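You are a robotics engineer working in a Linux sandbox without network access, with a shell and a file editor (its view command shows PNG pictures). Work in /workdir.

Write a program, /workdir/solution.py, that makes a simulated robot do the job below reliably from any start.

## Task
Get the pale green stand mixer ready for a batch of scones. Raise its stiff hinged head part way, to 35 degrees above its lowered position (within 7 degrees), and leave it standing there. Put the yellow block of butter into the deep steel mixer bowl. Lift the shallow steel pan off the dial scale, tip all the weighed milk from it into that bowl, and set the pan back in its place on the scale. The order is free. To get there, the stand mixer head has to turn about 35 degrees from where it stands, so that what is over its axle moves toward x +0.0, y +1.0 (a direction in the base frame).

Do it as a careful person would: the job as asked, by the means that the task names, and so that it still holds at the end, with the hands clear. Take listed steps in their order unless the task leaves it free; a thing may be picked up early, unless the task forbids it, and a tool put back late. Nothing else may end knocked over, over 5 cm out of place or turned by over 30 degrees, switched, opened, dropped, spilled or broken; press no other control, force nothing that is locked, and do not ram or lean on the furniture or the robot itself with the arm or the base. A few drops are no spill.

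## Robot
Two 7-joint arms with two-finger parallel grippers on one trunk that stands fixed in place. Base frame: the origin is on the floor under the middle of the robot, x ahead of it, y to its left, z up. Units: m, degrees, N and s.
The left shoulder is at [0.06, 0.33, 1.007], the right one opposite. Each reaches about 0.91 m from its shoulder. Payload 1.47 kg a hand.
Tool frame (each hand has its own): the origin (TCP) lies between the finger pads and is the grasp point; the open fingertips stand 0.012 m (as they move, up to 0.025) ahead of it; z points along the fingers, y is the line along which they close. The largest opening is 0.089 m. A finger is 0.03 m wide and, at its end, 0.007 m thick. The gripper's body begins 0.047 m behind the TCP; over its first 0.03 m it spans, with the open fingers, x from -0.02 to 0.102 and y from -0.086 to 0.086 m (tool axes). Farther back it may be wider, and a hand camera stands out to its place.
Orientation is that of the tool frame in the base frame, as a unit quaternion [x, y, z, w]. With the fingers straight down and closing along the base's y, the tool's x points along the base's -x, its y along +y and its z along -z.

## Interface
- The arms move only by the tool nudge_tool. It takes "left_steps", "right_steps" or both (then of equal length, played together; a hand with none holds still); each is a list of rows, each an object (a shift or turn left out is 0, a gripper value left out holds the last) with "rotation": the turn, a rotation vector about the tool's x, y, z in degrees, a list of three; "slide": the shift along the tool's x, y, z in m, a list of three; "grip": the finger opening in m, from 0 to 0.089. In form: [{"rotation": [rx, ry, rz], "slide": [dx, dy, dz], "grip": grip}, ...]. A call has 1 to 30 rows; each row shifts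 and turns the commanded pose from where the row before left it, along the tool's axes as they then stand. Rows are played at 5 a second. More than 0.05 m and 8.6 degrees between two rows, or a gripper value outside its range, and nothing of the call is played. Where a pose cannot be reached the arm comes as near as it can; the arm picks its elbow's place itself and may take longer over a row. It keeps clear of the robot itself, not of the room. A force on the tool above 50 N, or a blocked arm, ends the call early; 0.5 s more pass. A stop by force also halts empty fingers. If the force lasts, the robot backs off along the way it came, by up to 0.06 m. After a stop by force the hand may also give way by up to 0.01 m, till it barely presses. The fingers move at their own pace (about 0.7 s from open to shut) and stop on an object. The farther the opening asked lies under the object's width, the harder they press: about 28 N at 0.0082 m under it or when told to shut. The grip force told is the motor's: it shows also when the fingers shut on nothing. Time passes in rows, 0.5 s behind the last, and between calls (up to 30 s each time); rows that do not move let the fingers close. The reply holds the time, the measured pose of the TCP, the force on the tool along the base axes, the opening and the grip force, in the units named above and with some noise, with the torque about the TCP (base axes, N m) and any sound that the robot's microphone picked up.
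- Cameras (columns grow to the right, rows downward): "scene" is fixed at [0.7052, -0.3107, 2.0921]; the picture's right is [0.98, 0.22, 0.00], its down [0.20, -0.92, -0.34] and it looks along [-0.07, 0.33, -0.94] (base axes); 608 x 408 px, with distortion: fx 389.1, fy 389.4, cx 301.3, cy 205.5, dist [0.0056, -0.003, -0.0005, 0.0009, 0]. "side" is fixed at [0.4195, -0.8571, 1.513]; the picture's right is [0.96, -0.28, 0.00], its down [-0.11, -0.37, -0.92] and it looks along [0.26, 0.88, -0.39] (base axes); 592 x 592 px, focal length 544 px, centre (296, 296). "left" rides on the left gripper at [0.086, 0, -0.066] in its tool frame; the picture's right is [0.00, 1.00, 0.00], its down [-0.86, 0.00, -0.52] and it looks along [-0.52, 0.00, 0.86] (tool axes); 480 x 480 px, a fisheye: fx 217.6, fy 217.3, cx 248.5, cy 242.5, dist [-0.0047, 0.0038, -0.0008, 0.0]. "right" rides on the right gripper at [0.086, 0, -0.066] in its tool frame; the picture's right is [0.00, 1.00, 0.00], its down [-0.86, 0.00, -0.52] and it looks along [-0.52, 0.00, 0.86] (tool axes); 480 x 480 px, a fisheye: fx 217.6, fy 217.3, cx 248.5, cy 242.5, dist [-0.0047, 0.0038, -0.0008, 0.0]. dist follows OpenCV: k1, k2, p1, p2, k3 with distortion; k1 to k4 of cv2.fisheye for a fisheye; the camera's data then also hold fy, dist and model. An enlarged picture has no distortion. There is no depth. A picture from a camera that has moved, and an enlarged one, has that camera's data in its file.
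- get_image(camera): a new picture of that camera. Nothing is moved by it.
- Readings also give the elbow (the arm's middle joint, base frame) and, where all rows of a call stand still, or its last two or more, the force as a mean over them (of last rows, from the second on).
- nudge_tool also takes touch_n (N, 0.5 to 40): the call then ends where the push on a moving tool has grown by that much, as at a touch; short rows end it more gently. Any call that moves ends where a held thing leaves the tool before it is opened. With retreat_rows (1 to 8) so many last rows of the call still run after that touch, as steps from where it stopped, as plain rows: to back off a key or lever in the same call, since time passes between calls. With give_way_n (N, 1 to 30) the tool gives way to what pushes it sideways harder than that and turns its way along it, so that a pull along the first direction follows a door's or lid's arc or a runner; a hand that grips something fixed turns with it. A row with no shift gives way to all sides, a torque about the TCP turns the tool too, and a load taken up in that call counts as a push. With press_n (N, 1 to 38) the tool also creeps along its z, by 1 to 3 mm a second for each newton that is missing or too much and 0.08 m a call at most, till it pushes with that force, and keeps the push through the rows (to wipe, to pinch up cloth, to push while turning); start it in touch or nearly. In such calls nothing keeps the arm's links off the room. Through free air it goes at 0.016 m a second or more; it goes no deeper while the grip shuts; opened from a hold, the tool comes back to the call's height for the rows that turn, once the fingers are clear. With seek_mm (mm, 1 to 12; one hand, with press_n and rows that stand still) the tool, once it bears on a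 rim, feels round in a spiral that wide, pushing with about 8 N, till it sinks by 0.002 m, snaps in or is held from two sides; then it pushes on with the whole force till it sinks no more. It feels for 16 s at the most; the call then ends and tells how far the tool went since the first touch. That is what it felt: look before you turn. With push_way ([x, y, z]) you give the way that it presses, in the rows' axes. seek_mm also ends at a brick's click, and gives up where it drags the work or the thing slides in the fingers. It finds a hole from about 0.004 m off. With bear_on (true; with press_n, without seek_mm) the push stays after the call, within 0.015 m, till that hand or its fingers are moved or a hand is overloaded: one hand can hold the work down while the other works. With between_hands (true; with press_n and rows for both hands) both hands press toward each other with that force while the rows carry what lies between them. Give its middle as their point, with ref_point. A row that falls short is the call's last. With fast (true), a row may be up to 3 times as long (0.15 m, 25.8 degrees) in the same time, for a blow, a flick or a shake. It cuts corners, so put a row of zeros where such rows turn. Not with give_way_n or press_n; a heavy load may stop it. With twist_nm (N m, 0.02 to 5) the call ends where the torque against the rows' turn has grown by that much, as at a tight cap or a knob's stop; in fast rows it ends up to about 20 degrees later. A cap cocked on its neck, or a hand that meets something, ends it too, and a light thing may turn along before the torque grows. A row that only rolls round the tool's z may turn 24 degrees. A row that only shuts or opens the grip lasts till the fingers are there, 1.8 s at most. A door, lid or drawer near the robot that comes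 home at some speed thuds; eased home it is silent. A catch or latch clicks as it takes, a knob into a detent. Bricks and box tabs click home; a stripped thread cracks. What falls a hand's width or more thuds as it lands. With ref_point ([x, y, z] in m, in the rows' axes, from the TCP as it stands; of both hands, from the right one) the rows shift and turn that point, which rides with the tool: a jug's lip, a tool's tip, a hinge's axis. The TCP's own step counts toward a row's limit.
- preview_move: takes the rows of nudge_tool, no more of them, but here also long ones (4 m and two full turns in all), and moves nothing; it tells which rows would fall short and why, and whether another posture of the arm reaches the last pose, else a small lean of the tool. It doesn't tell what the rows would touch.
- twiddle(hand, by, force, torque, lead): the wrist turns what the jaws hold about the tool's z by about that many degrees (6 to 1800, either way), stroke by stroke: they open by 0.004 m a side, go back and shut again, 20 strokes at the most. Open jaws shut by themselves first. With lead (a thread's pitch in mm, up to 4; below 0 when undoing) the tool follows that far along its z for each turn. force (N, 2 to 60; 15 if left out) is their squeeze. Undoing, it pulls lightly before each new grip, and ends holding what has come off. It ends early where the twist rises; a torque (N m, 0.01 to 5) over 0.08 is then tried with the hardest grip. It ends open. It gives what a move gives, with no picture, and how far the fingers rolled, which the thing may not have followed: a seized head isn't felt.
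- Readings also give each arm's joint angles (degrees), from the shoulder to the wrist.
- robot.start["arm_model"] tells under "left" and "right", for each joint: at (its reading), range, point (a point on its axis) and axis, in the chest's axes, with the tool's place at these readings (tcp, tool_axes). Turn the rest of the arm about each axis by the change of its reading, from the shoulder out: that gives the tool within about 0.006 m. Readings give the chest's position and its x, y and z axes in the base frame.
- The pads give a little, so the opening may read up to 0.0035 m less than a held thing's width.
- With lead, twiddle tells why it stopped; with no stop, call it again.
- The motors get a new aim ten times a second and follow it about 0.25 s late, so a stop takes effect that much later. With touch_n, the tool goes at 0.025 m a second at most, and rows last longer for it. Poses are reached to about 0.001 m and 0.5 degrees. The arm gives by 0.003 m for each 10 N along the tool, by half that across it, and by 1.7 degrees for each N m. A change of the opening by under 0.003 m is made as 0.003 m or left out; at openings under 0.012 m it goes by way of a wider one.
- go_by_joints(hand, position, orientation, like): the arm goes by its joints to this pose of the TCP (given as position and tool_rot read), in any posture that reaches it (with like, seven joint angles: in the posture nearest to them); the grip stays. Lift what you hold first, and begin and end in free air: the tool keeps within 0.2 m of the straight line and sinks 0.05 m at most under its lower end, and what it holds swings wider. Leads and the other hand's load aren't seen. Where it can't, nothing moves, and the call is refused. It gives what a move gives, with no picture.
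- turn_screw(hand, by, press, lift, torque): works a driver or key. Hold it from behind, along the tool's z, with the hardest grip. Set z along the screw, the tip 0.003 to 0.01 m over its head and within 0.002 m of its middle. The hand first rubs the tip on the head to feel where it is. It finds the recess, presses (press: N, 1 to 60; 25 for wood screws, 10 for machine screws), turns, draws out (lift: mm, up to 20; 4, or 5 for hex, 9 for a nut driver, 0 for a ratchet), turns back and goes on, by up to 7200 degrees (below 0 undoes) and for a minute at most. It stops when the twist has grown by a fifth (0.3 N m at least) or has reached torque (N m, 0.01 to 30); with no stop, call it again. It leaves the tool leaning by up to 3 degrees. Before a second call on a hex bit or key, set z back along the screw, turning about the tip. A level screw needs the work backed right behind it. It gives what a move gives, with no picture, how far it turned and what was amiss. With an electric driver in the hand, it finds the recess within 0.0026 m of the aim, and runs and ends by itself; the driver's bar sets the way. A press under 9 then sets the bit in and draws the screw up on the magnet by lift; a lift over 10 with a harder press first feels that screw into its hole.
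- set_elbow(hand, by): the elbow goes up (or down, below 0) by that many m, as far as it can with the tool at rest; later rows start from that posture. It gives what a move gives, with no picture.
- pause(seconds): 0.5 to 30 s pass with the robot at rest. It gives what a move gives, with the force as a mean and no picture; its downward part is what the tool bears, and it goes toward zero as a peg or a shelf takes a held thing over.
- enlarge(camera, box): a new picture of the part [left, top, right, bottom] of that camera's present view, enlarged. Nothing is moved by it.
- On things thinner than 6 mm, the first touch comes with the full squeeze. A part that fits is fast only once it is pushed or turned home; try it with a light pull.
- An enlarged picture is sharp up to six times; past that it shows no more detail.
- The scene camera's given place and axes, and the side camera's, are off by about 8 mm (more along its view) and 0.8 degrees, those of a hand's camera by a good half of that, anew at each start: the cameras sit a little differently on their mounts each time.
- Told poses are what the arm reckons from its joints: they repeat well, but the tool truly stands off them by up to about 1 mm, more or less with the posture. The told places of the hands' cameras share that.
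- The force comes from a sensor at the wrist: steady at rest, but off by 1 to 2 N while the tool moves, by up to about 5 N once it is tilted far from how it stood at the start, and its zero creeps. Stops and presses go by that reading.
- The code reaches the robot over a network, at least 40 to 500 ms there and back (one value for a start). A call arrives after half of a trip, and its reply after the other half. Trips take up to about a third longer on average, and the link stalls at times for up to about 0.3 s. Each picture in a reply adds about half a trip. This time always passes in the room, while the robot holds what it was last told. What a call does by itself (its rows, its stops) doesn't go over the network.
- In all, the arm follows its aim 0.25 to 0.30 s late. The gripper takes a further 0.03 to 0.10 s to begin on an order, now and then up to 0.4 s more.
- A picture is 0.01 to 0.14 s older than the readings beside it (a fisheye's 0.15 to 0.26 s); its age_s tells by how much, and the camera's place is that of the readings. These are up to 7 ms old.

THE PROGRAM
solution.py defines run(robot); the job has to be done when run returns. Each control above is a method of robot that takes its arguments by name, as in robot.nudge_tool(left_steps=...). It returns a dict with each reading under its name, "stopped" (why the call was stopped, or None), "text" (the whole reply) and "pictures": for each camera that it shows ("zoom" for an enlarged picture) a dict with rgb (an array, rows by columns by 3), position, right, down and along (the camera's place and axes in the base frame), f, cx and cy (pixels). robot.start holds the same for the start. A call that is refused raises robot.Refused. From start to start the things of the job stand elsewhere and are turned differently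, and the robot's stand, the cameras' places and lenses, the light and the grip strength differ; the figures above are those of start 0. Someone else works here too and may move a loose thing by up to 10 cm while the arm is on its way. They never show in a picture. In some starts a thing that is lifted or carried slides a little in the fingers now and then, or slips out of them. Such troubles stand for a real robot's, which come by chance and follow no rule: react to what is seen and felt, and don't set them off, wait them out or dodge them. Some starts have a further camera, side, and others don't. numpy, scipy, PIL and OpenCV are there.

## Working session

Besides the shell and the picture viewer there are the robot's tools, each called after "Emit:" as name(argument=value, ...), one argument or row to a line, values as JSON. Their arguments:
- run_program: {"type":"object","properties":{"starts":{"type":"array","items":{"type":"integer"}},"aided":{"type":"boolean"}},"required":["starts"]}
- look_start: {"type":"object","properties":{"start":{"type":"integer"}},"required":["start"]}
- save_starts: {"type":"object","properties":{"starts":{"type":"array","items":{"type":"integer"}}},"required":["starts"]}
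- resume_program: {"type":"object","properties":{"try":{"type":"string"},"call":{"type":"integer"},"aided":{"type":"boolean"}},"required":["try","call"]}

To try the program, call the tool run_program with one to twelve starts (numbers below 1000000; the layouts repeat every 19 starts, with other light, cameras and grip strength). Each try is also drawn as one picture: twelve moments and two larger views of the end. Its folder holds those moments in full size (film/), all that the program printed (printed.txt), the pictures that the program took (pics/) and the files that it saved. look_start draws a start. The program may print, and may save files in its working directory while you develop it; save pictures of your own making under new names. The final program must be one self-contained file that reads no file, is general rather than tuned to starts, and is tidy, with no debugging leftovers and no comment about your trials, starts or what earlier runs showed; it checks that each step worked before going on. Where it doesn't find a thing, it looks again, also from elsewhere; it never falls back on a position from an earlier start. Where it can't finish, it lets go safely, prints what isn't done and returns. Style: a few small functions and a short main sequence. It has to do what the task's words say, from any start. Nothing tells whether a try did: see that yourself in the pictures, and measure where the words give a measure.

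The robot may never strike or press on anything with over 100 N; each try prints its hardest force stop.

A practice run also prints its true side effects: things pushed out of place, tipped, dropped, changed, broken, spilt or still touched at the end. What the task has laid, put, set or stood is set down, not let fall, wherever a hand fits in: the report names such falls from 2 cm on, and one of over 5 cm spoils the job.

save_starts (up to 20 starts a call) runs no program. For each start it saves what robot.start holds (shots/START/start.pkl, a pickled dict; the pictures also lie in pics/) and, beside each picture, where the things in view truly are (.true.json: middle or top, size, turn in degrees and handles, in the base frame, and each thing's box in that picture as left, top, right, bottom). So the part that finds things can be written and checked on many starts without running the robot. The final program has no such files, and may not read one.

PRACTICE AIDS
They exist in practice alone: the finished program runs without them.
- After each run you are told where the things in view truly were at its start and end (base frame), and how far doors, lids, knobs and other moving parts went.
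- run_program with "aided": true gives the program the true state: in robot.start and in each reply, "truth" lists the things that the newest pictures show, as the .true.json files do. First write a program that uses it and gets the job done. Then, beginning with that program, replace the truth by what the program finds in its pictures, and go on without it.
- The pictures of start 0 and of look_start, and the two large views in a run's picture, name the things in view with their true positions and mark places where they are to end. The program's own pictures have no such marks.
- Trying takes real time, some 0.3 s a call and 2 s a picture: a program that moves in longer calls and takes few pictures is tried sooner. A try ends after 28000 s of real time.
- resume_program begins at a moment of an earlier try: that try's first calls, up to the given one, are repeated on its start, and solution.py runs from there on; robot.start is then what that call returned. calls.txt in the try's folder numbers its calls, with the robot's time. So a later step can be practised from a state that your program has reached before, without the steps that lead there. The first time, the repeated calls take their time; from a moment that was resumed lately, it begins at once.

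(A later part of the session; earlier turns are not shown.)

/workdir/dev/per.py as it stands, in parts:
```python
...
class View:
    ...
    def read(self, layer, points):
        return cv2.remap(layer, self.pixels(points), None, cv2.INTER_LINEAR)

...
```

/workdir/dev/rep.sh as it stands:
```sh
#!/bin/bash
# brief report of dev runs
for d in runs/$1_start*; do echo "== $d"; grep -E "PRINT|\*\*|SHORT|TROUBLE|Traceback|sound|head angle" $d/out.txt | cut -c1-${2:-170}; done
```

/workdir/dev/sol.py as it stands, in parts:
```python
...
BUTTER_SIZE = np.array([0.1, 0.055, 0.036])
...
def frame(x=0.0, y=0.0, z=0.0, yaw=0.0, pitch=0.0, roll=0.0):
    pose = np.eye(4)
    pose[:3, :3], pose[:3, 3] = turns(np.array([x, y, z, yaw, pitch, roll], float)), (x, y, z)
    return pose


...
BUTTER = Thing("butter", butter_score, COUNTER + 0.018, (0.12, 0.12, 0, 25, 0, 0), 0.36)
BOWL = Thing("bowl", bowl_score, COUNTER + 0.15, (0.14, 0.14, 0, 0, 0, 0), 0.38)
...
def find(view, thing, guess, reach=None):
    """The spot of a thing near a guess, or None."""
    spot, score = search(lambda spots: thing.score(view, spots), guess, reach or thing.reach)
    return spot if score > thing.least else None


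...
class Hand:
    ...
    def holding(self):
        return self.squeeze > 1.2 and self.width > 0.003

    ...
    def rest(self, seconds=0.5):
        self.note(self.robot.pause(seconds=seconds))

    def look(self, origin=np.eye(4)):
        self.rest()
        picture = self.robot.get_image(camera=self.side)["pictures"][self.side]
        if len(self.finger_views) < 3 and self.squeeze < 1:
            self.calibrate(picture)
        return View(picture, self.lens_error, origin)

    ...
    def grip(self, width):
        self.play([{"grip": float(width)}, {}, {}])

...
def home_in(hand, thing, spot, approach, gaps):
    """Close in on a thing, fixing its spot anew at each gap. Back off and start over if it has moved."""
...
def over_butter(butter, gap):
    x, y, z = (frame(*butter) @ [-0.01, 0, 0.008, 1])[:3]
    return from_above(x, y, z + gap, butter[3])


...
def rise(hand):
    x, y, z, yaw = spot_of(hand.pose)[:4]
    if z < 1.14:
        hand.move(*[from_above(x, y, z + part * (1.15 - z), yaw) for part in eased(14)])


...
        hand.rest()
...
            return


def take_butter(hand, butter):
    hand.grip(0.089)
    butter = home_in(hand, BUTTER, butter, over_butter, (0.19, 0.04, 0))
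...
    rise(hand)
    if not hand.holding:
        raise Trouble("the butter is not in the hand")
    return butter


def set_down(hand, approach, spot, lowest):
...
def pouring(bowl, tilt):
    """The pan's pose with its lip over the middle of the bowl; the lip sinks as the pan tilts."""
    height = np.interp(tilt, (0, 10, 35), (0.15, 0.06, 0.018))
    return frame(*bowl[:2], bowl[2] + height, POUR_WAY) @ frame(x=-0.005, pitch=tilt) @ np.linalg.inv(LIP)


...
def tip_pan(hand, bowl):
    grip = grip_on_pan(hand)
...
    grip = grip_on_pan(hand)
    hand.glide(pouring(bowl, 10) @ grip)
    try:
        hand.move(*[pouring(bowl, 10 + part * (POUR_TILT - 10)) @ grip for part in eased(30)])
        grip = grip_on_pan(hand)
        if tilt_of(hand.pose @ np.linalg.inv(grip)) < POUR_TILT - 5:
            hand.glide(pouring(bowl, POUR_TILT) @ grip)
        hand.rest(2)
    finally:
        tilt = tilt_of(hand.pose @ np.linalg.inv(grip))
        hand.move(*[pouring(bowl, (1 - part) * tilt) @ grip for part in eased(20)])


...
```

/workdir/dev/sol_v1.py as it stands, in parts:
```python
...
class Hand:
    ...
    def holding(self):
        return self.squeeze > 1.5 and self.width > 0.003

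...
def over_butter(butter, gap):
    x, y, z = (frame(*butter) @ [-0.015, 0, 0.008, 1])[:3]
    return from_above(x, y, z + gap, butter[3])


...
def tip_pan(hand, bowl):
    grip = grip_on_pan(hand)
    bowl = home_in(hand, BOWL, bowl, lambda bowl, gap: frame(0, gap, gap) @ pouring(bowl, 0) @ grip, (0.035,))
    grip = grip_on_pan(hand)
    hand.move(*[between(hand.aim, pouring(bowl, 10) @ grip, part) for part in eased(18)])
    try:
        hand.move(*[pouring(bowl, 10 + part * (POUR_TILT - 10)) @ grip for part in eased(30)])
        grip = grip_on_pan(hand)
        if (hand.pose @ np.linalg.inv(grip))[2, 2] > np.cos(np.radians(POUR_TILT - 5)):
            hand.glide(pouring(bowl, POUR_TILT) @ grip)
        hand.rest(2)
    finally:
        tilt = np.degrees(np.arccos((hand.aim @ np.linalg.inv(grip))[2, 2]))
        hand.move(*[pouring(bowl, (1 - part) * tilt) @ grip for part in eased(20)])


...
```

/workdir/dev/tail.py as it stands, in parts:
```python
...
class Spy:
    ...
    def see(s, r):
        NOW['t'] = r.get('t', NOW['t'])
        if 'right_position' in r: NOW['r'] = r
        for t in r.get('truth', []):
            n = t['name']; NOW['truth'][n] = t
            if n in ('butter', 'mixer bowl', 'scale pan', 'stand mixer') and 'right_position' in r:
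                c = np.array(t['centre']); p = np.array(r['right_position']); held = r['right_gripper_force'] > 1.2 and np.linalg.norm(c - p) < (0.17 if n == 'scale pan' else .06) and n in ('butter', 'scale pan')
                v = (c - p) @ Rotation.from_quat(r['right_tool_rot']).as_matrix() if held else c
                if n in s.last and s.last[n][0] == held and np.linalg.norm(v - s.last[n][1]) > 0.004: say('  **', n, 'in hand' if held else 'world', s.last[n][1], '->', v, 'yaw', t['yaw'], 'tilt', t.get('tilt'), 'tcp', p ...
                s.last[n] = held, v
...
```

Emit:
run_program(
  starts=[15,34,17,4,11,26],
  aided=true,
)

```text
start 15: the program ran to its end; ended at 102 s after 68 calls; force stops 0; side effects: butter broken; picture: runs/015_start15/film.png
truly, at the start (base frame, m): stand mixer head middle [0.544, 0.28, 1.186], turned to -0.0 degrees (shut 0.0, open 50.0); butter middle [0.516, -0.324, 0.918], turned -132.0 degrees; mixer bowl middle [0.537, -0.08, 0.975], turned -41.0 degrees; scale pan middle [0.872, -0.088, 1.147], turned -180.0 degrees; stand mixer speed dial middle [0.617, 0.355, 1.189], turned to 0.0 degrees (shut 0.0, open 120.0); stand mixer beater middle [0.545, 0.2, 1.032], turned to 0.0 degrees (shut 0.0, open 180.0); stand mixer middle [0.545, 0.27, 1.013], turned 0.0 degrees
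truly, at the end (base frame, m): stand mixer head middle [0.544, 0.28, 1.186], turned to -0.0 degrees (shut 0.0, open 50.0); butter middle [0.516, -0.323, 0.918], turned -131.0 degrees; mixer bowl middle [0.537, -0.08, 0.975], turned -41.0 degrees; scale pan middle [0.872, -0.088, 1.147], turned -180.0 degrees; stand mixer speed dial middle [0.617, 0.355, 1.189], turned to 0.0 degrees (shut 0.0, open 120.0); stand mixer beater middle [0.545, 0.2, 1.032], turned to 0.0 degrees (shut 0.0, open 180.0); stand mixer middle [0.545, 0.27, 1.013], turned 0.0 degrees; dial scale needle middle [0.791, -0.008, 1.007], turned to 9.0 degrees (shut -60.0, open 380.0); dial scale middle [0.851, -0.067, 0.998], turned -135.0 degrees
truly, parts that move: stand mixer head turns from 0 (shut) to 50 (open) degrees: -0 at the start, -0 to -0 on the way, -0 at the end; stand mixer speed dial turns from 0 (shut) to 120 (open) degrees: 0 at the start, 0 to 0 on the way, 0 at the end; stand mixer beater turns from 0 (shut) to 180 (open) degrees: 0 at the start, 0 to 0 on the way, 0 at the end; dial scale cradle slides from -2 (shut) to 16 (open) mm: 0.4 at the start, 0.4 to 0.4 on the way, 0.4 at the end; dial scale needle turns from -60 (shut) to 380 (open) degrees: 9 at the start, 9 to 9 on the way, 9 at the end

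start 34: the program ran to its end; ended at 150 s after 106 calls; force stops 0; side effects: none; picture: runs/015_start34/film.png
truly, at the start (base frame, m): stand mixer head middle [0.544, 0.28, 1.186], turned to -0.0 degrees (shut 0.0, open 50.0); butter middle [0.516, -0.324, 0.918], turned -132.0 degrees; mixer bowl middle [0.537, -0.08, 0.975], turned -41.0 degrees; scale pan middle [0.872, -0.088, 1.147], turned -180.0 degrees; stand mixer speed dial middle [0.617, 0.355, 1.189], turned to 0.0 degrees (shut 0.0, open 120.0); stand mixer beater middle [0.545, 0.2, 1.032], turned to 0.0 degrees (shut 0.0, open 180.0); stand mixer middle [0.545, 0.27, 1.013], turned 0.0 degrees
truly, at the end (base frame, m): stand mixer head middle [0.544, 0.28, 1.186], turned to -0.0 degrees (shut 0.0, open 50.0); butter middle [0.566, -0.35, 0.918], turned -131.0 degrees; mixer bowl middle [0.537, -0.08, 0.975], turned -41.0 degrees; scale pan middle [0.872, -0.088, 1.147], turned -180.0 degrees; stand mixer speed dial middle [0.617, 0.355, 1.189], turned to 0.0 degrees (shut 0.0, open 120.0); stand mixer beater middle [0.545, 0.2, 1.032], turned to 0.0 degrees (shut 0.0, open 180.0); stand mixer middle [0.545, 0.27, 1.013], turned 0.0 degrees; dial scale middle [0.851, -0.067, 0.998], turned -135.0 degrees
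truly, parts that move: stand mixer head turns from 0 (shut) to 50 (open) degrees: -0 at the start, -0 to -0 on the way, -0 at the end; stand mixer speed dial turns from 0 (shut) to 120 (open) degrees: 0 at the start, 0 to 0 on the way, 0 at the end; stand mixer beater turns from 0 (shut) to 180 (open) degrees: 0 at the start, 0 to 0 on the way, 0 at the end

start 17: the program ran to its end; ended at 128 s after 85 calls; force stops 0; side effects: none; picture: runs/015_start17/film.png
truly, at the start (base frame, m): stand mixer head middle [0.544, 0.38, 1.186], turned to -0.0 degrees (shut 0.0, open 50.0); butter middle [0.496, -0.195, 0.918], turned -161.0 degrees; mixer bowl middle [0.524, 0.006, 0.975], turned -101.0 degrees; scale pan middle [0.872, 0.012, 1.147], turned -180.0 degrees; stand mixer beater middle [0.545, 0.3, 1.032], turned to 0.0 degrees (shut 0.0, open 180.0); stand mixer speed dial middle [0.617, 0.455, 1.189], turned to 0.0 degrees (shut 0.0, open 120.0); stand mixer middle [0.545, 0.37, 1.013], turned 0.0 degrees
truly, at the end (base frame, m): stand mixer head middle [0.544, 0.38, 1.186], turned to -0.0 degrees (shut 0.0, open 50.0); butter middle [0.496, -0.195, 0.918], turned -161.0 degrees; mixer bowl middle [0.524, 0.006, 0.975], turned -101.0 degrees; scale pan middle [0.872, 0.012, 1.147], turned -180.0 degrees; stand mixer beater middle [0.545, 0.3, 1.032], turned to 0.0 degrees (shut 0.0, open 180.0); stand mixer speed dial middle [0.617, 0.455, 1.189], turned to 0.0 degrees (shut 0.0, open 120.0); stand mixer middle [0.545, 0.37, 1.013], turned 0.0 degrees; dial scale middle [0.851, 0.033, 0.998], turned -135.0 degrees
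truly, parts that move: stand mixer head turns from 0 (shut) to 50 (open) degrees: -0 at the start, -0 to -0 on the way, -0 at the end; stand mixer beater turns from 0 (shut) to 180 (open) degrees: 0 at the start, 0 to 0 on the way, 0 at the end; stand mixer speed dial turns from 0 (shut) to 120 (open) degrees: 0 at the start, 0 to 0 on the way, 0 at the end

start 4: the program ran to its end; ended at 135 s after 85 calls; force stops 0; side effects: none; picture: runs/015_start4/film.png
truly, at the start (base frame, m): stand mixer head middle [0.544, 0.33, 1.186], turned to -0.0 degrees (shut 0.0, open 50.0); butter middle [0.722, -0.304, 0.918], turned 39.0 degrees; mixer bowl middle [0.519, -0.027, 0.975], turned -44.0 degrees; scale pan middle [0.872, -0.038, 1.147], turned -180.0 degrees; stand mixer speed dial middle [0.617, 0.405, 1.189], turned to 0.0 degrees (shut 0.0, open 120.0); stand mixer beater middle [0.545, 0.25, 1.032], turned to 0.0 degrees (shut 0.0, open 180.0); stand mixer middle [0.545, 0.32, 1.013], turned 0.0 degrees
truly, at the end (base frame, m): stand mixer head middle [0.544, 0.33, 1.186], turned to -0.0 degrees (shut 0.0, open 50.0); butter middle [0.721, -0.302, 0.918], turned 40.0 degrees; mixer bowl middle [0.519, -0.027, 0.975], turned -44.0 degrees; scale pan middle [0.872, -0.038, 1.147], turned -180.0 degrees; stand mixer speed dial middle [0.617, 0.405, 1.189], turned to 0.0 degrees (shut 0.0, open 120.0); stand mixer beater middle [0.545, 0.25, 1.032], turned to 0.0 degrees (shut 0.0, open 180.0); dial scale middle [0.851, -0.017, 0.998], turned -135.0 degrees; stand mixer middle [0.545, 0.32, 1.013], turned 0.0 degrees; dial scale cradle middle [0.872, -0.038, 1.12], slid to 0.0004 (shut -0.002, open 0.016)
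truly, parts that move: stand mixer head turns from 0 (shut) to 50 (open) degrees: -0 at the start, -0 to -0 on the way, -0 at the end; stand mixer speed dial turns from 0 (shut) to 120 (open) degrees: 0 at the start, 0 to 0 on the way, 0 at the end; stand mixer beater turns from 0 (shut) to 180 (open) degrees: 0 at the start, 0 to 0 on the way, 0 at the end; dial scale cradle slides from -2 (shut) to 16 (open) mm: 0.4 at the start, 0.4 to 0.4 on the way, 0.4 at the end

start 11: the program ran to its end; ended at 121 s after 85 calls; force stops 0; side effects: none; picture: runs/015_start11/film.png
truly, at the start (base frame, m): stand mixer head middle [0.831, 0.344, 1.186], turned to -0.0 degrees (shut 0.0, open 50.0); butter middle [0.356, -0.104, 0.918], turned -78.0 degrees; mixer bowl middle [0.538, 0.063, 0.975], turned -91.0 degrees; scale pan middle [0.802, -0.148, 1.147], turned 135.0 degrees
truly, at the end (base frame, m): stand mixer head middle [0.831, 0.344, 1.186], turned to -0.0 degrees (shut 0.0, open 50.0); butter middle [0.357, -0.103, 0.918], turned -78.0 degrees; mixer bowl middle [0.538, 0.063, 0.975], turned -91.0 degrees; scale pan middle [0.802, -0.148, 1.147], turned 135.0 degrees; dial scale middle [0.802, -0.118, 0.998], turned -180.0 degrees
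truly, parts that move: stand mixer head turns from 0 (shut) to 50 (open) degrees: -0 at the start, -0 to -0 on the way, -0 at the end; dial scale cradle slides from -2 (shut) to 16 (open) mm: 0.4 at the start, 0.4 to 0.4 on the way, 0.4 at the end; dial scale needle turns from -60 (shut) to 380 (open) degrees: 9 at the start, 9 to 9 on the way, 9 at the end

start 26: the program ran to its end; ended at 128 s after 85 calls; force stops 0; side effects: none; picture: runs/015_start26/film.png
truly, at the start (base frame, m): stand mixer head middle [0.544, 0.38, 1.186], turned to -0.0 degrees (shut 0.0, open 50.0); butter middle [0.445, -0.27, 0.918], turned 70.0 degrees; mixer bowl middle [0.534, -0.013, 0.975], turned 8.0 degrees; scale pan middle [0.872, 0.012, 1.147], turned -180.0 degrees; stand mixer beater middle [0.545, 0.3, 1.032], turned to 0.0 degrees (shut 0.0, open 180.0); stand mixer speed dial middle [0.617, 0.455, 1.189], turned to 0.0 degrees (shut 0.0, open 120.0); stand mixer middle [0.545, 0.37, 1.013], turned 0.0 degrees
truly, at the end (base frame, m): stand mixer head middle [0.544, 0.38, 1.186], turned to -0.0 degrees (shut 0.0, open 50.0); butter middle [0.444, -0.269, 0.918], turned 70.0 degrees; mixer bowl middle [0.534, -0.013, 0.975], turned 8.0 degrees; scale pan middle [0.872, 0.012, 1.147], turned -180.0 degrees; stand mixer beater middle [0.545, 0.3, 1.032], turned to 0.0 degrees (shut 0.0, open 180.0); stand mixer speed dial middle [0.617, 0.455, 1.189], turned to 0.0 degrees (shut 0.0, open 120.0); stand mixer middle [0.545, 0.37, 1.013], turned 0.0 degrees
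truly, parts that move: stand mixer head turns from 0 (shut) to 50 (open) degrees: -0 at the start, -0 to -0 on the way, -0 at the end; stand mixer beater turns from 0 (shut) to 180 (open) degrees: 0 at the start, 0 to 0 on the way, 0 at the end; stand mixer speed dial turns from 0 (shut) to 120 (open) degrees: 0 at the start, 0 to 0 on the way, 0 at the end
```

```bash
cd /workdir && for d in runs/015_*; do echo $d; grep -E "EXP|Traceback|TROUBLE|\*\*" $d/out.txt | cut -c1-190; done
```

```text
runs/015_start11
  42.1 EXP 0.0530 ((0.056, 0.4), (0.0541, 2.2), (0.0541, 2.0), '') ((0.0557, 0.1), (0.0538, 1.8), (0.0538, 2.0), '')
  54.6 EXP 0.0525 ((0.0557, 0.0), (0.0538, 2.5), (0.0538, 2.2), '') ((0.0557, 0.0), (0.0538, 2.8), (0.0538, 2.8), '')
  67.8 EXP 0.0520 ((0.055, 0.1), (0.0531, 3.3), (0.0531, 3.4), '') ((0.0547, 0.1), (0.0531, 3.2), (0.0531, 3.0), '')
  80.7 EXP 0.0515 ((0.0544, 1.2), (0.0528, 4.1), (0.0528, 3.5), '') ((0.0547, 0.3), (0.0528, 4.4), (0.0528, 4.7), '')
  93.4 EXP 0.0510 ((0.0541, 1.4), (0.0525, 5.3), (0.0525, 5.7), '') ((0.0544, 0.9), (0.0525, 5.2), (0.0525, 5.4), '')
 106.4 EXP 0.0505 ((0.0541, 0.9), (0.0518, 5.7), (0.0518, 6.0), '') ((0.0541, 1.8), (0.0518, 6.4), (0.0525, 6.3), '')
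 119.4 EXP 0.0500 ((0.0541, 2.2), (0.0515, 8.0), (0.0515, 8.3), '') ((0.0538, 1.8), (0.0518, 6.5), (0.0518, 6.8), '')
runs/015_start15
  46.1 EXP 0.0530 ((0.056, 0.4), (0.0532, 3.5), (0.0532, 3.7), '') ((0.0563, 0.1), (0.0528, 3.9), (0.0532, 3.4), '')
  59.7 EXP 0.0525 ((0.056, 0.1), (0.0532, 0.0), (0.0532, 1.0), 'STOP') ((0.0553, 0.1), (0.0528, 1.2), (0.0528, 0.9), '')
  73.0 EXP 0.0520 ((0.0549, 0.1), (0.0525, 2.1), (0.0525, 1.5), '') ((0.0556, 0.1), (0.0525, 1.7), (0.0525, 2.1), '')
  86.3 EXP 0.0515 ((0.0542, 0.1), (0.0525, 2.4), (0.0525, 2.2), '') ((0.0542, 0.0), (0.0525, 2.2), (0.0525, 2.9), '')
 100.3 EXP 0.0510 ((0.0539, 0.0), (0.0511, 0.1), (0.0511, 0.2), 'STOP') ((0.0539, 0.0), (0.0511, 0.0), (0.0511, 0.8), '')
runs/015_start17
  42.8 EXP 0.0530 ((0.0561, 0.1), (0.0536, 1.9), (0.0536, 1.9), '') ((0.0555, 0.0), (0.0536, 2.1), (0.0536, 1.6), '')
  56.3 EXP 0.0525 ((0.0555, 0.0), (0.0536, 2.4), (0.0536, 2.4), '') ((0.0555, 0.0), (0.0536, 2.1), (0.0536, 3.0), '')
  69.8 EXP 0.0520 ((0.0552, 0.1), (0.0533, 3.4), (0.0533, 3.0), '') ((0.0549, 0.1), (0.0533, 2.9), (0.0533, 2.8), '')
  83.7 EXP 0.0515 ((0.0542, 0.7), (0.0527, 3.8), (0.0527, 3.5), '') ((0.0549, 0.4), (0.0527, 4.1), (0.0527, 4.0), '')
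  97.6 EXP 0.0510 ((0.0539, 1.1), (0.0527, 4.1), (0.0527, 4.1), '') ((0.0539, 1.2), (0.0527, 4.3), (0.0527, 4.0), '')
 111.4 EXP 0.0505 ((0.0539, 1.9), (0.0524, 5.3), (0.0524, 5.6), '') ((0.0536, 1.6), (0.0524, 5.0), (0.0524, 4.9), '')
 125.8 EXP 0.0500 ((0.0527, 0.3), (0.0515, 4.3), (0.0515, 4.0), '') ((0.0536, 0.1), (0.0515, 4.6), (0.0515, 4.7), '')
runs/015_start26
  42.2 EXP 0.0530 ((0.056, 0.5), (0.054, 2.0), (0.054, 1.4), '') ((0.0556, 0.1), (0.0536, 1.7), (0.0536, 2.4), '')
  55.4 EXP 0.0525 ((0.0556, 0.1), (0.0536, 2.1), (0.0536, 2.2), '') ((0.0556, 0.0), (0.0536, 2.5), (0.0536, 2.6), '')
  69.2 EXP 0.0520 ((0.0552, 0.1), (0.0528, 4.8), (0.0528, 4.0), '') ((0.0548, 0.5), (0.0528, 2.7), (0.0528, 3.9), 'STOP')
  83.3 EXP 0.0515 ((0.0548, 0.0), (0.0528, 4.0), (0.0528, 3.7), '') ((0.0548, 0.4), (0.0524, 4.3), (0.0524, 5.2), '')
  98.0 EXP 0.0510 ((0.0548, 0.6), (0.0524, 4.5), (0.0524, 4.5), '') ((0.0548, 0.2), (0.0528, 4.9), (0.0528, 4.5), '')
 112.3 EXP 0.0505 ((0.054, 1.4), (0.052, 6.4), (0.052, 6.8), '') ((0.0536, 1.5), (0.052, 6.0), (0.052, 6.5), '')
 126.0 EXP 0.0500 ((0.0536, 1.9), (0.0516, 7.7), (0.0516, 8.1), '') ((0.0528, 3.4), (0.0516, 7.7), (0.0516, 7.2), '')
runs/015_start34
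  25.6   ** butter world [ 0.516 -0.324  0.918] -> [ 0.566 -0.351  0.918] yaw -131.0 tilt 0 tcp [ 0.503 -0.333  0.966]
  75.2 EXP 0.0530 ((0.0559, 0.1), (0.0541, 1.8), (0.0541, 2.0), '') ((0.0557, 0.1), (0.0536, 2.0), (0.0536, 2.5), '')
  87.2 EXP 0.0525 ((0.0557, 0.1), (0.0536, 2.3), (0.0536, 2.8), '') ((0.0557, 0.0), (0.0536, 2.0), (0.0536, 2.3), '')
  99.1 EXP 0.0520 ((0.0552, 0.0), (0.0531, 3.3), (0.0531, 2.9), '') ((0.0552, 0.1), (0.0531, 2.3), (0.0531, 3.1), '')
 111.4 EXP 0.0515 ((0.0545, 0.8), (0.0529, 3.5), (0.0529, 3.6), '') ((0.0547, 0.4), (0.0529, 4.3), (0.0529, 4.5), '')
 123.7 EXP 0.0510 ((0.0541, 1.5), (0.0529, 4.0), (0.0529, 4.0), '') ((0.0541, 1.1), (0.0529, 4.4), (0.0529, 4.4), '')
 136.0 EXP 0.0505 ((0.0541, 1.1), (0.0524, 5.9), (0.0524, 5.9), '') ((0.0541, 1.2), (0.052, 6.2), (0.052, 6.6), '')
 148.3 EXP 0.0500 ((0.0536, 1.6), (0.052, 5.8), (0.052, 6.4), '') ((0.0536, 1.8), (0.052, 6.1), (0.052, 6.2), '')
runs/015_start4
  46.5 EXP 0.0530 ((0.056, 0.6), (0.0531, 2.5), (0.0531, 3.0), '') ((0.0563, 0.0), (0.0531, 3.2), (0.0531, 3.0), '')
  60.7 EXP 0.0525 ((0.056, 0.0), (0.0531, 3.2), (0.0531, 3.4), '') ((0.0552, 0.1), (0.0531, 3.3), (0.0531, 2.8), '')
  75.5 EXP 0.0520 ((0.0552, 0.0), (0.0531, 3.7), (0.0531, 3.0), 'STOP') ((0.0547, 0.0), (0.052, 0.6), (0.052, 1.2), 'STOP')
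  89.7 EXP 0.0515 ((0.0541, 0.0), (0.0515, 1.9), (0.0515, 2.0), '') ((0.0547, 0.2), (0.0509, 4.1), (0.0509, 3.9), '')
 103.9 EXP 0.0510 ((0.0536, 0.0), (0.0515, 1.9), (0.0515, 2.1), '') ((0.0544, 0.0), (0.0515, 2.4), (0.0515, 2.5), '')
 118.4 EXP 0.0505 ((0.0531, 0.1), (0.0512, 1.3), (0.0512, 1.7), 'STOP') ((0.0531, 0.1), (0.0509, 1.8), (0.0512, 1.7), '')
 132.9 EXP 0.0500 ((0.0528, 0.1), (0.0504, 3.6), (0.0504, 3.7), '') ((0.0531, 0.1), (0.0509, 0.8), (0.0509, 1.3), 'STOP')
```

```bash
cd /workdir && python3 - <<'EOF'
s=open('dev/sol.py').read()
def rep(a,b):
    global s
    assert s.count(a)==1,(a,s.count(a)); s=s.replace(a,b)
rep('''def take_butter(hand, butter):
    """Butter is soft: the fingers close in small steps, only until they hold."""
    hand.grip(0.089)
    butter = home_in(hand, BUTTER, butter, over_butter, (0.19, 0.04, 0))
    for width in BUTTER_SIZE[1] + 0.0084 - 0.0031 * np.arange(6):
        hand.grip(width)
        if hand.squeeze > 3:
            break
    rise(hand)
''','''def pinch_softly(hand, width):
    """Butter dents: close in the smallest steps the fingers make, a little tighter each time, only until they hold."""
    hand.grip(width + 0.0073)
    for tight in width - 0.002 - 0.0007 * np.arange(7):
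        for opening in tight + 0.0062, tight + 0.0031, tight:
            hand.grip(opening)
        first = hand.squeeze
        hand.rest()
        if (first + hand.squeeze) / 2 > 2.8:
            return


def take_butter(hand, butter):
    hand.grip(0.089)
    butter = home_in(hand, BUTTER, butter, over_butter, (0.19, 0.04, 0))
    pinch_softly(hand, BUTTER_SIZE[1])
    rise(hand)
''')
rep("[-0.015, 0, 0.008, 1]","[-0.01, 0, 0.008, 1]")
rep("self.squeeze > 1.5 and","self.squeeze > 1.2 and")
rep('''    bowl = home_in(hand, BOWL, bowl, lambda bowl, gap: frame(0, gap, gap) @ pouring(bowl, 0) @ grip, (0.035,))
''','''    bowl = home_in(hand, BOWL, bowl, lambda bowl, gap: frame(0.05, 0.03, gap) @ pouring(bowl, 0) @ grip, (0.13,))
''')
rep("        find(hand.look(), BOWL, bowl)\n","")
open('dev/sol.py','w').write(s)
t=open('dev/tail.py').read()
t=t.replace("r['right_gripper_force'] > 1.5","r['right_gripper_force'] > 1.2")
open('dev/tail.py','w').write(t)
EOF
cat dev/sol.py dev/tail.py > solution.py
```

```text
(no output)
```

Emit:
run_program(
  starts=[15,4,1,11,34,18],
  aided=true,
)

```text
start 15: the program ran to its end; ended at 242 s after 120 calls; force stops 0; side effects: none; picture: runs/016_start15/film.png
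truly, at the start (base frame, m): stand mixer head middle [0.544, 0.28, 1.186], turned to -0.0 degrees (shut 0.0, open 50.0); butter middle [0.516, -0.324, 0.918], turned -132.0 degrees; mixer bowl middle [0.537, -0.08, 0.975], turned -41.0 degrees; scale pan middle [0.872, -0.088, 1.147], turned -180.0 degrees; stand mixer speed dial middle [0.617, 0.355, 1.189], turned to 0.0 degrees (shut 0.0, open 120.0); stand mixer beater middle [0.545, 0.2, 1.032], turned to 0.0 degrees (shut 0.0, open 180.0); stand mixer middle [0.545, 0.27, 1.013], turned 0.0 degrees
truly, at the end (base frame, m): stand mixer head middle [0.543, 0.333, 1.248], turned to 34.8 degrees (shut 0.0, open 50.0); butter middle [0.512, -0.073, 0.937], turned -150.0 degrees; mixer bowl middle [0.537, -0.08, 0.975], turned -41.0 degrees; scale pan middle [0.87, -0.089, 1.147], turned 179.0 degrees; stand mixer beater middle [0.544, 0.179, 1.167], turned to 0.0 degrees (shut 0.0, open 180.0); stand mixer speed dial middle [0.616, 0.396, 1.208], turned to 0.0 degrees (shut 0.0, open 120.0); stand mixer middle [0.545, 0.27, 1.013], turned 0.0 degrees
truly, parts that move: stand mixer head turns from 0 (shut) to 50 (open) degrees: -0 at the start, -0 to 34.8 on the way, 34.8 at the end; stand mixer speed dial turns from 0 (shut) to 120 (open) degrees: 0 at the start, 0 to 0 on the way, 0 at the end; stand mixer beater turns from 0 (shut) to 180 (open) degrees: 0 at the start, 0 to 0 on the way, 0 at the end; dial scale needle turns from -60 (shut) to 380 (open) degrees: 9 at the start, -15.9 to 9 on the way, -0 at the end; dial scale cradle slides from -2 (shut) to 16 (open) mm: 0.4 at the start, -0.7 to 0.4 on the way, -0 at the end; first aid box door turns from 0 (shut) to 110 (open) degrees: 0 at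 the start, 0 to 0 on the way, 0 at the end

start 4: the program ran to its end; ended at 388 s after 192 calls; force stops 0; side effects: butter broken; picture: runs/016_start4/film.png
truly, at the start (base frame, m): stand mixer head middle [0.544, 0.33, 1.186], turned to -0.0 degrees (shut 0.0, open 50.0); butter middle [0.722, -0.304, 0.918], turned 39.0 degrees; mixer bowl middle [0.519, -0.027, 0.975], turned -44.0 degrees; scale pan middle [0.872, -0.038, 1.147], turned -180.0 degrees; stand mixer speed dial middle [0.617, 0.405, 1.189], turned to 0.0 degrees (shut 0.0, open 120.0); stand mixer beater middle [0.545, 0.25, 1.032], turned to 0.0 degrees (shut 0.0, open 180.0); stand mixer middle [0.545, 0.32, 1.013], turned 0.0 degrees
truly, at the end (base frame, m): stand mixer head middle [0.543, 0.383, 1.247], turned to 34.3 degrees (shut 0.0, open 50.0); butter middle [0.497, -0.018, 0.937], turned 35.0 degrees; mixer bowl middle [0.519, -0.027, 0.975], turned -44.0 degrees; scale pan middle [0.871, -0.038, 1.147], turned 180.0 degrees; stand mixer beater middle [0.544, 0.229, 1.165], turned to 0.0 degrees (shut 0.0, open 180.0); stand mixer speed dial middle [0.616, 0.445, 1.208], turned to 0.0 degrees (shut 0.0, open 120.0); stand mixer middle [0.545, 0.32, 1.013], turned 0.0 degrees
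truly, parts that move: stand mixer head turns from 0 (shut) to 50 (open) degrees: -0 at the start, -0 to 34.3 on the way, 34.3 at the end; stand mixer speed dial turns from 0 (shut) to 120 (open) degrees: 0 at the start, 0 to 0 on the way, 0 at the end; stand mixer beater turns from 0 (shut) to 180 (open) degrees: 0 at the start, 0 to 0 on the way, 0 at the end; dial scale needle turns from -60 (shut) to 380 (open) degrees: 9 at the start, -16 to 9 on the way, 0 at the end; dial scale cradle slides from -2 (shut) to 16 (open) mm: 0.4 at the start, -0.7 to 0.4 on the way, 0 at the end; first aid box door turns from 0 (shut) to 110 (open) degrees: 0 at the start, 0 to 0 on the way, 0 at the end

start 1: the program ran to its end; ended at 217 s after 104 calls; force stops 0; side effects: none; picture: runs/016_start1/film.png
truly, at the start (base frame, m): stand mixer head middle [0.544, 0.28, 1.186], turned to -0.0 degrees (shut 0.0, open 50.0); butter middle [0.717, -0.385, 0.918], turned -159.0 degrees; mixer bowl middle [0.505, -0.087, 0.975], turned 179.0 degrees; scale pan middle [0.872, -0.088, 1.147], turned -180.0 degrees; stand mixer speed dial middle [0.617, 0.355, 1.189], turned to 0.0 degrees (shut 0.0, open 120.0); stand mixer beater middle [0.545, 0.2, 1.032], turned to 0.0 degrees (shut 0.0, open 180.0); stand mixer middle [0.545, 0.27, 1.013], turned 0.0 degrees
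truly, at the end (base frame, m): stand mixer head middle [0.543, 0.334, 1.248], turned to 34.9 degrees (shut 0.0, open 50.0); butter middle [0.514, -0.091, 0.937], turned -152.0 degrees; mixer bowl middle [0.505, -0.087, 0.975], turned 180.0 degrees; scale pan middle [0.87, -0.086, 1.147], turned -179.0 degrees; stand mixer beater middle [0.544, 0.179, 1.167], turned to 0.0 degrees (shut 0.0, open 180.0); stand mixer speed dial middle [0.616, 0.396, 1.208], turned to 0.0 degrees (shut 0.0, open 120.0); stand mixer middle [0.545, 0.27, 1.013], turned 0.0 degrees
truly, parts that move: stand mixer head turns from 0 (shut) to 50 (open) degrees: -0 at the start, -0 to 34.9 on the way, 34.9 at the end; stand mixer speed dial turns from 0 (shut) to 120 (open) degrees: 0 at the start, 0 to 0 on the way, 0 at the end; stand mixer beater turns from 0 (shut) to 180 (open) degrees: 0 at the start, 0 to 0 on the way, 0 at the end; dial scale needle turns from -60 (shut) to 380 (open) degrees: 9 at the start, -15.9 to 9 on the way, -0 at the end; dial scale cradle slides from -2 (shut) to 16 (open) mm: 0.4 at the start, -0.7 to 0.4 on the way, -0 at the end; first aid box door turns from 0 (shut) to 110 (open) degrees: 0 at the start, 0 to 0 on the way, 0 at the end

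start 11: the program ran to its end; ended at 209 s after 102 calls; force stops 0; side effects: none; picture: runs/016_start11/film.png
truly, at the start (base frame, m): stand mixer head middle [0.831, 0.344, 1.186], turned to -0.0 degrees (shut 0.0, open 50.0); butter middle [0.356, -0.104, 0.918], turned -78.0 degrees; mixer bowl middle [0.538, 0.063, 0.975], turned -91.0 degrees; scale pan middle [0.802, -0.148, 1.147], turned 135.0 degrees
truly, at the end (base frame, m): stand mixer head middle [0.867, 0.382, 1.247], turned to 34.4 degrees (shut 0.0, open 50.0); butter middle [0.53, 0.074, 0.937], turned -139.0 degrees; mixer bowl middle [0.538, 0.063, 0.975], turned -91.0 degrees; scale pan middle [0.801, -0.149, 1.147], turned 136.0 degrees; dial scale cradle middle [0.802, -0.148, 1.12], slid to 0.0 (shut -0.002, open 0.016); stand mixer beater middle [0.758, 0.273, 1.166], turned to 0.0 degrees (shut 0.0, open 180.0)
truly, parts that move: stand mixer head turns from 0 (shut) to 50 (open) degrees: -0 at the start, -0 to 34.4 on the way, 34.4 at the end; stand mixer beater turns from 0 (shut) to 180 (open) degrees: 0 at the start, 0 to 0 on the way, 0 at the end; stand mixer speed dial turns from 0 (shut) to 120 (open) degrees: 0 at the start, 0 to 0 on the way, 0 at the end; dial scale needle turns from -60 (shut) to 380 (open) degrees: 9 at the start, -15.9 to 9 on the way, 0 at the end; dial scale cradle slides from -2 (shut) to 16 (open) mm: 0.4 at the start, -0.7 to 0.4 on the way, 0 at the end; first aid box door turns from 0 (shut) to 110 (open) degrees: 0 at the start, 0 to 0 on the way, 0 at the end

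start 34: the program ran to its end; ended at 244 s after 122 calls; force stops 0; side effects: none; picture: runs/016_start34/film.png
truly, at the start (base frame, m): stand mixer head middle [0.544, 0.28, 1.186], turned to -0.0 degrees (shut 0.0, open 50.0); butter middle [0.516, -0.324, 0.918], turned -132.0 degrees; mixer bowl middle [0.537, -0.08, 0.975], turned -41.0 degrees; scale pan middle [0.872, -0.088, 1.147], turned -180.0 degrees; stand mixer speed dial middle [0.617, 0.355, 1.189], turned to 0.0 degrees (shut 0.0, open 120.0); stand mixer beater middle [0.545, 0.2, 1.032], turned to 0.0 degrees (shut 0.0, open 180.0); stand mixer middle [0.545, 0.27, 1.013], turned 0.0 degrees
truly, at the end (base frame, m): stand mixer head middle [0.544, 0.28, 1.186], turned to -0.0 degrees (shut 0.0, open 50.0); butter middle [0.513, -0.073, 0.937], turned -150.0 degrees; mixer bowl middle [0.537, -0.08, 0.975], turned -41.0 degrees; scale pan middle [0.868, -0.091, 1.147], turned 179.0 degrees; stand mixer speed dial middle [0.617, 0.355, 1.189], turned to 0.0 degrees (shut 0.0, open 120.0); stand mixer beater middle [0.545, 0.2, 1.032], turned to 0.0 degrees (shut 0.0, open 180.0); stand mixer middle [0.545, 0.27, 1.013], turned 0.0 degrees
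truly, parts that move: stand mixer head turns from 0 (shut) to 50 (open) degrees: -0 at the start, -0 to -0 on the way, -0 at the end; stand mixer speed dial turns from 0 (shut) to 120 (open) degrees: 0 at the start, 0 to 0 on the way, 0 at the end; stand mixer beater turns from 0 (shut) to 180 (open) degrees: 0 at the start, 0 to 0 on the way, 0 at the end; dial scale needle turns from -60 (shut) to 380 (open) degrees: 9 at the start, -15.9 to 9 on the way, 0 at the end; dial scale cradle slides from -2 (shut) to 16 (open) mm: 0.4 at the start, -0.7 to 0.4 on the way, -0 at the end; first aid box door turns from 0 (shut) to 110 (open) degrees: 0 at the start, 0 to 0 on the way, 0 at the end
Not done: raising the mixer head (the handle is not where it was)

start 18: the program ran to its end; ended at 245 s after 120 calls; force stops 0; side effects: none; picture: runs/016_start18/film.png
truly, at the start (base frame, m): stand mixer head middle [0.544, 0.33, 1.186], turned to -0.0 degrees (shut 0.0, open 50.0); butter middle [0.519, -0.215, 0.918], turned 149.0 degrees; mixer bowl middle [0.501, -0.005, 0.975], turned 85.0 degrees; scale pan middle [0.872, -0.038, 1.147], turned -180.0 degrees; stand mixer speed dial middle [0.617, 0.405, 1.189], turned to 0.0 degrees (shut 0.0, open 120.0); stand mixer beater middle [0.545, 0.25, 1.032], turned to 0.0 degrees (shut 0.0, open 180.0); stand mixer middle [0.545, 0.32, 1.013], turned 0.0 degrees
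truly, at the end (base frame, m): stand mixer head middle [0.543, 0.384, 1.248], turned to 35.2 degrees (shut 0.0, open 50.0); butter middle [0.491, -0.029, 0.936], turned -144.0 degrees; mixer bowl middle [0.501, -0.005, 0.975], turned 85.0 degrees; scale pan middle [0.87, -0.037, 1.147], turned -179.0 degrees; stand mixer beater middle [0.544, 0.23, 1.169], turned to 0.0 degrees (shut 0.0, open 180.0); stand mixer speed dial middle [0.616, 0.446, 1.208], turned to 0.0 degrees (shut 0.0, open 120.0); stand mixer middle [0.545, 0.32, 1.013], turned 0.0 degrees
truly, parts that move: stand mixer head turns from 0 (shut) to 50 (open) degrees: -0 at the start, -0 to 35.2 on the way, 35.2 at the end; stand mixer speed dial turns from 0 (shut) to 120 (open) degrees: 0 at the start, 0 to 0 on the way, 0 at the end; stand mixer beater turns from 0 (shut) to 180 (open) degrees: 0 at the start, 0 to 0 on the way, 0 at the end; dial scale needle turns from -60 (shut) to 380 (open) degrees: 9 at the start, -15.9 to 9 on the way, 0 at the end; dial scale cradle slides from -2 (shut) to 16 (open) mm: 0.4 at the start, -0.7 to 0.4 on the way, 0 at the end; first aid box door turns from 0 (shut) to 110 (open) degrees: 0 at the start, 0 to 0 on the way, 0 at the end
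```

```bash
cd /workdir && cat >> dev/rep.sh <<'EOF'
for d in runs/$1_start*; do echo -n "$d: "; grep -E "  pinch_softly" $d/out.txt | sed -E 's/.* 3 (0\.0[0-9]{2,3}).* w ([0-9.]+) ([0-9.]+) q[^]]*\] *(stopped)?.*/\1>\2,\3\4/' | awk -F'>' '$1<0.05301' | tr '\n' ' '; grep -hE "SEE find<home_in<tip_pan" $d/out.txt | sed 's/.*err//; s/ *0\. *0\. *\]/]/' | tr '\n' ' '; echo; done
EOF
dev/rep.sh 016
```

```text
== runs/016_start1
  34.5 SEE head angle 34.5 true 34.9
 112.0   ** butter in hand [ 0.011 -0.001  0.008] -> [ 0.013 -0.     0.011] yaw -152.0 tilt 16 tcp [ 0.502 -0.099  0.952]
 170.9   ** scale pan in hand [0.    0.087 0.102] -> [-0.     0.092  0.1  ] yaw -175.0 tilt 9 tcp [ 0.396 -0.291  1.143]
== runs/016_start11
  32.8 SEE head angle 34.75 true 34.4
 106.2   ** butter in hand [ 0.008 -0.     0.009] -> [0.012 0.001 0.012] yaw -139.0 tilt 16 tcp [0.521 0.067 0.949]
 172.7   ** scale pan in hand [0.006 0.089 0.101] -> [0.012 0.092 0.098] yaw 160.0 tilt 65 tcp [0.428 0.004 1.267]
== runs/016_start15
  35.0 SEE head angle 34.75 true 34.8
 124.8   ** butter in hand [0.01  0.001 0.008] -> [0.013 0.001 0.012] yaw -150.0 tilt 16 tcp [ 0.501 -0.079  0.949]
== runs/016_start18
  35.3 SEE head angle 35.0 true 35.2
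 137.3   ** butter in hand [ 0.008 -0.001  0.009] -> [ 0.012 -0.     0.01 ] yaw -145.0 tilt 16 tcp [ 0.48  -0.037  0.949]
== runs/016_start34
  18.2 TROUBLE home_in<raise_head the handle is not where it was
  44.6 TROUBLE home_in<raise_head the handle is not where it was
  70.4 TROUBLE home_in<raise_head the handle is not where it was
  82.4 PRINT Not done: raising the mixer head (the handle is not where it was)
 145.2   ** butter in hand [0.008 0.001 0.008] -> [0.012 0.001 0.011] yaw -150.0 tilt 16 tcp [ 0.501 -0.077  0.948]
== runs/016_start4
  37.3 SEE head angle 34.25 true 34.3
  94.2 TROUBLE rise<take_butter<put_butter stopped in row 8 (right hand): the held thing left the tool; the commanded pose is now the measured one
 174.2 TROUBLE rise<take_butter<put_butter stopped in row 10 (right hand): the held thing left the tool; the commanded pose is now the measured one
runs/016_start1: 0.053>0.0536,1.5 0.0523>0.0529,3.9  [-1.4  0.8] score 0.59 
runs/016_start11: 0.053>0.0541,1.8 0.0523>0.0531,3.1  [ 6.8 -0.9] score 0.66 
runs/016_start15: 0.053>0.0528,0.3stopped 0.0523>0.0528,0.0 0.0516>0.0508,3.0  [-6.2 -0.9] score 0.52  [-6.3 -0.6] score 0.51 
runs/016_start18: 0.053>0.0536,2.1 0.0523>0.0529,0.7stopped 0.0516>0.0515,0.0stopped 0.0509>0.0515,1.5 0.0502>0.0513,2.2stopped 0.0525>0.0529,0.1 0.0494>0.0504,3.1  [-4.9 -1.1] score 0.60 
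runs/016_start34: 0.053>0.0536,2.2 0.0523>0.0531,3.0  [-4.  -1.6] score 0.54 
runs/016_start4: 0.053>0.0531,3.4 0.053>0.0552,0.1stopped 0.0523>0.0528,0.7 0.0516>0.0541,0.0stopped 0.0509>0.0512,1.9 0.0502>0.0509,2.1 0.0525>0.0528,0.0 0.0494>0.0504,2.8stopped 0.0518>0.052,0.0 0.0487>0.0499,3.8stopped 0.053>0.0531,0.2 0.0523>0.0525,0.0 0.0516>0.052,0.3 0.0509>0.0509,0.1stopped 0.0502>0.0504,1.2 0.0525>0.0525,0.1 0.0494>0.052,0.0stopped 0.0518>0.0512,0.0 0.0487>0.0493,2.1  [-4.6 -0.3] score 0.55 
```

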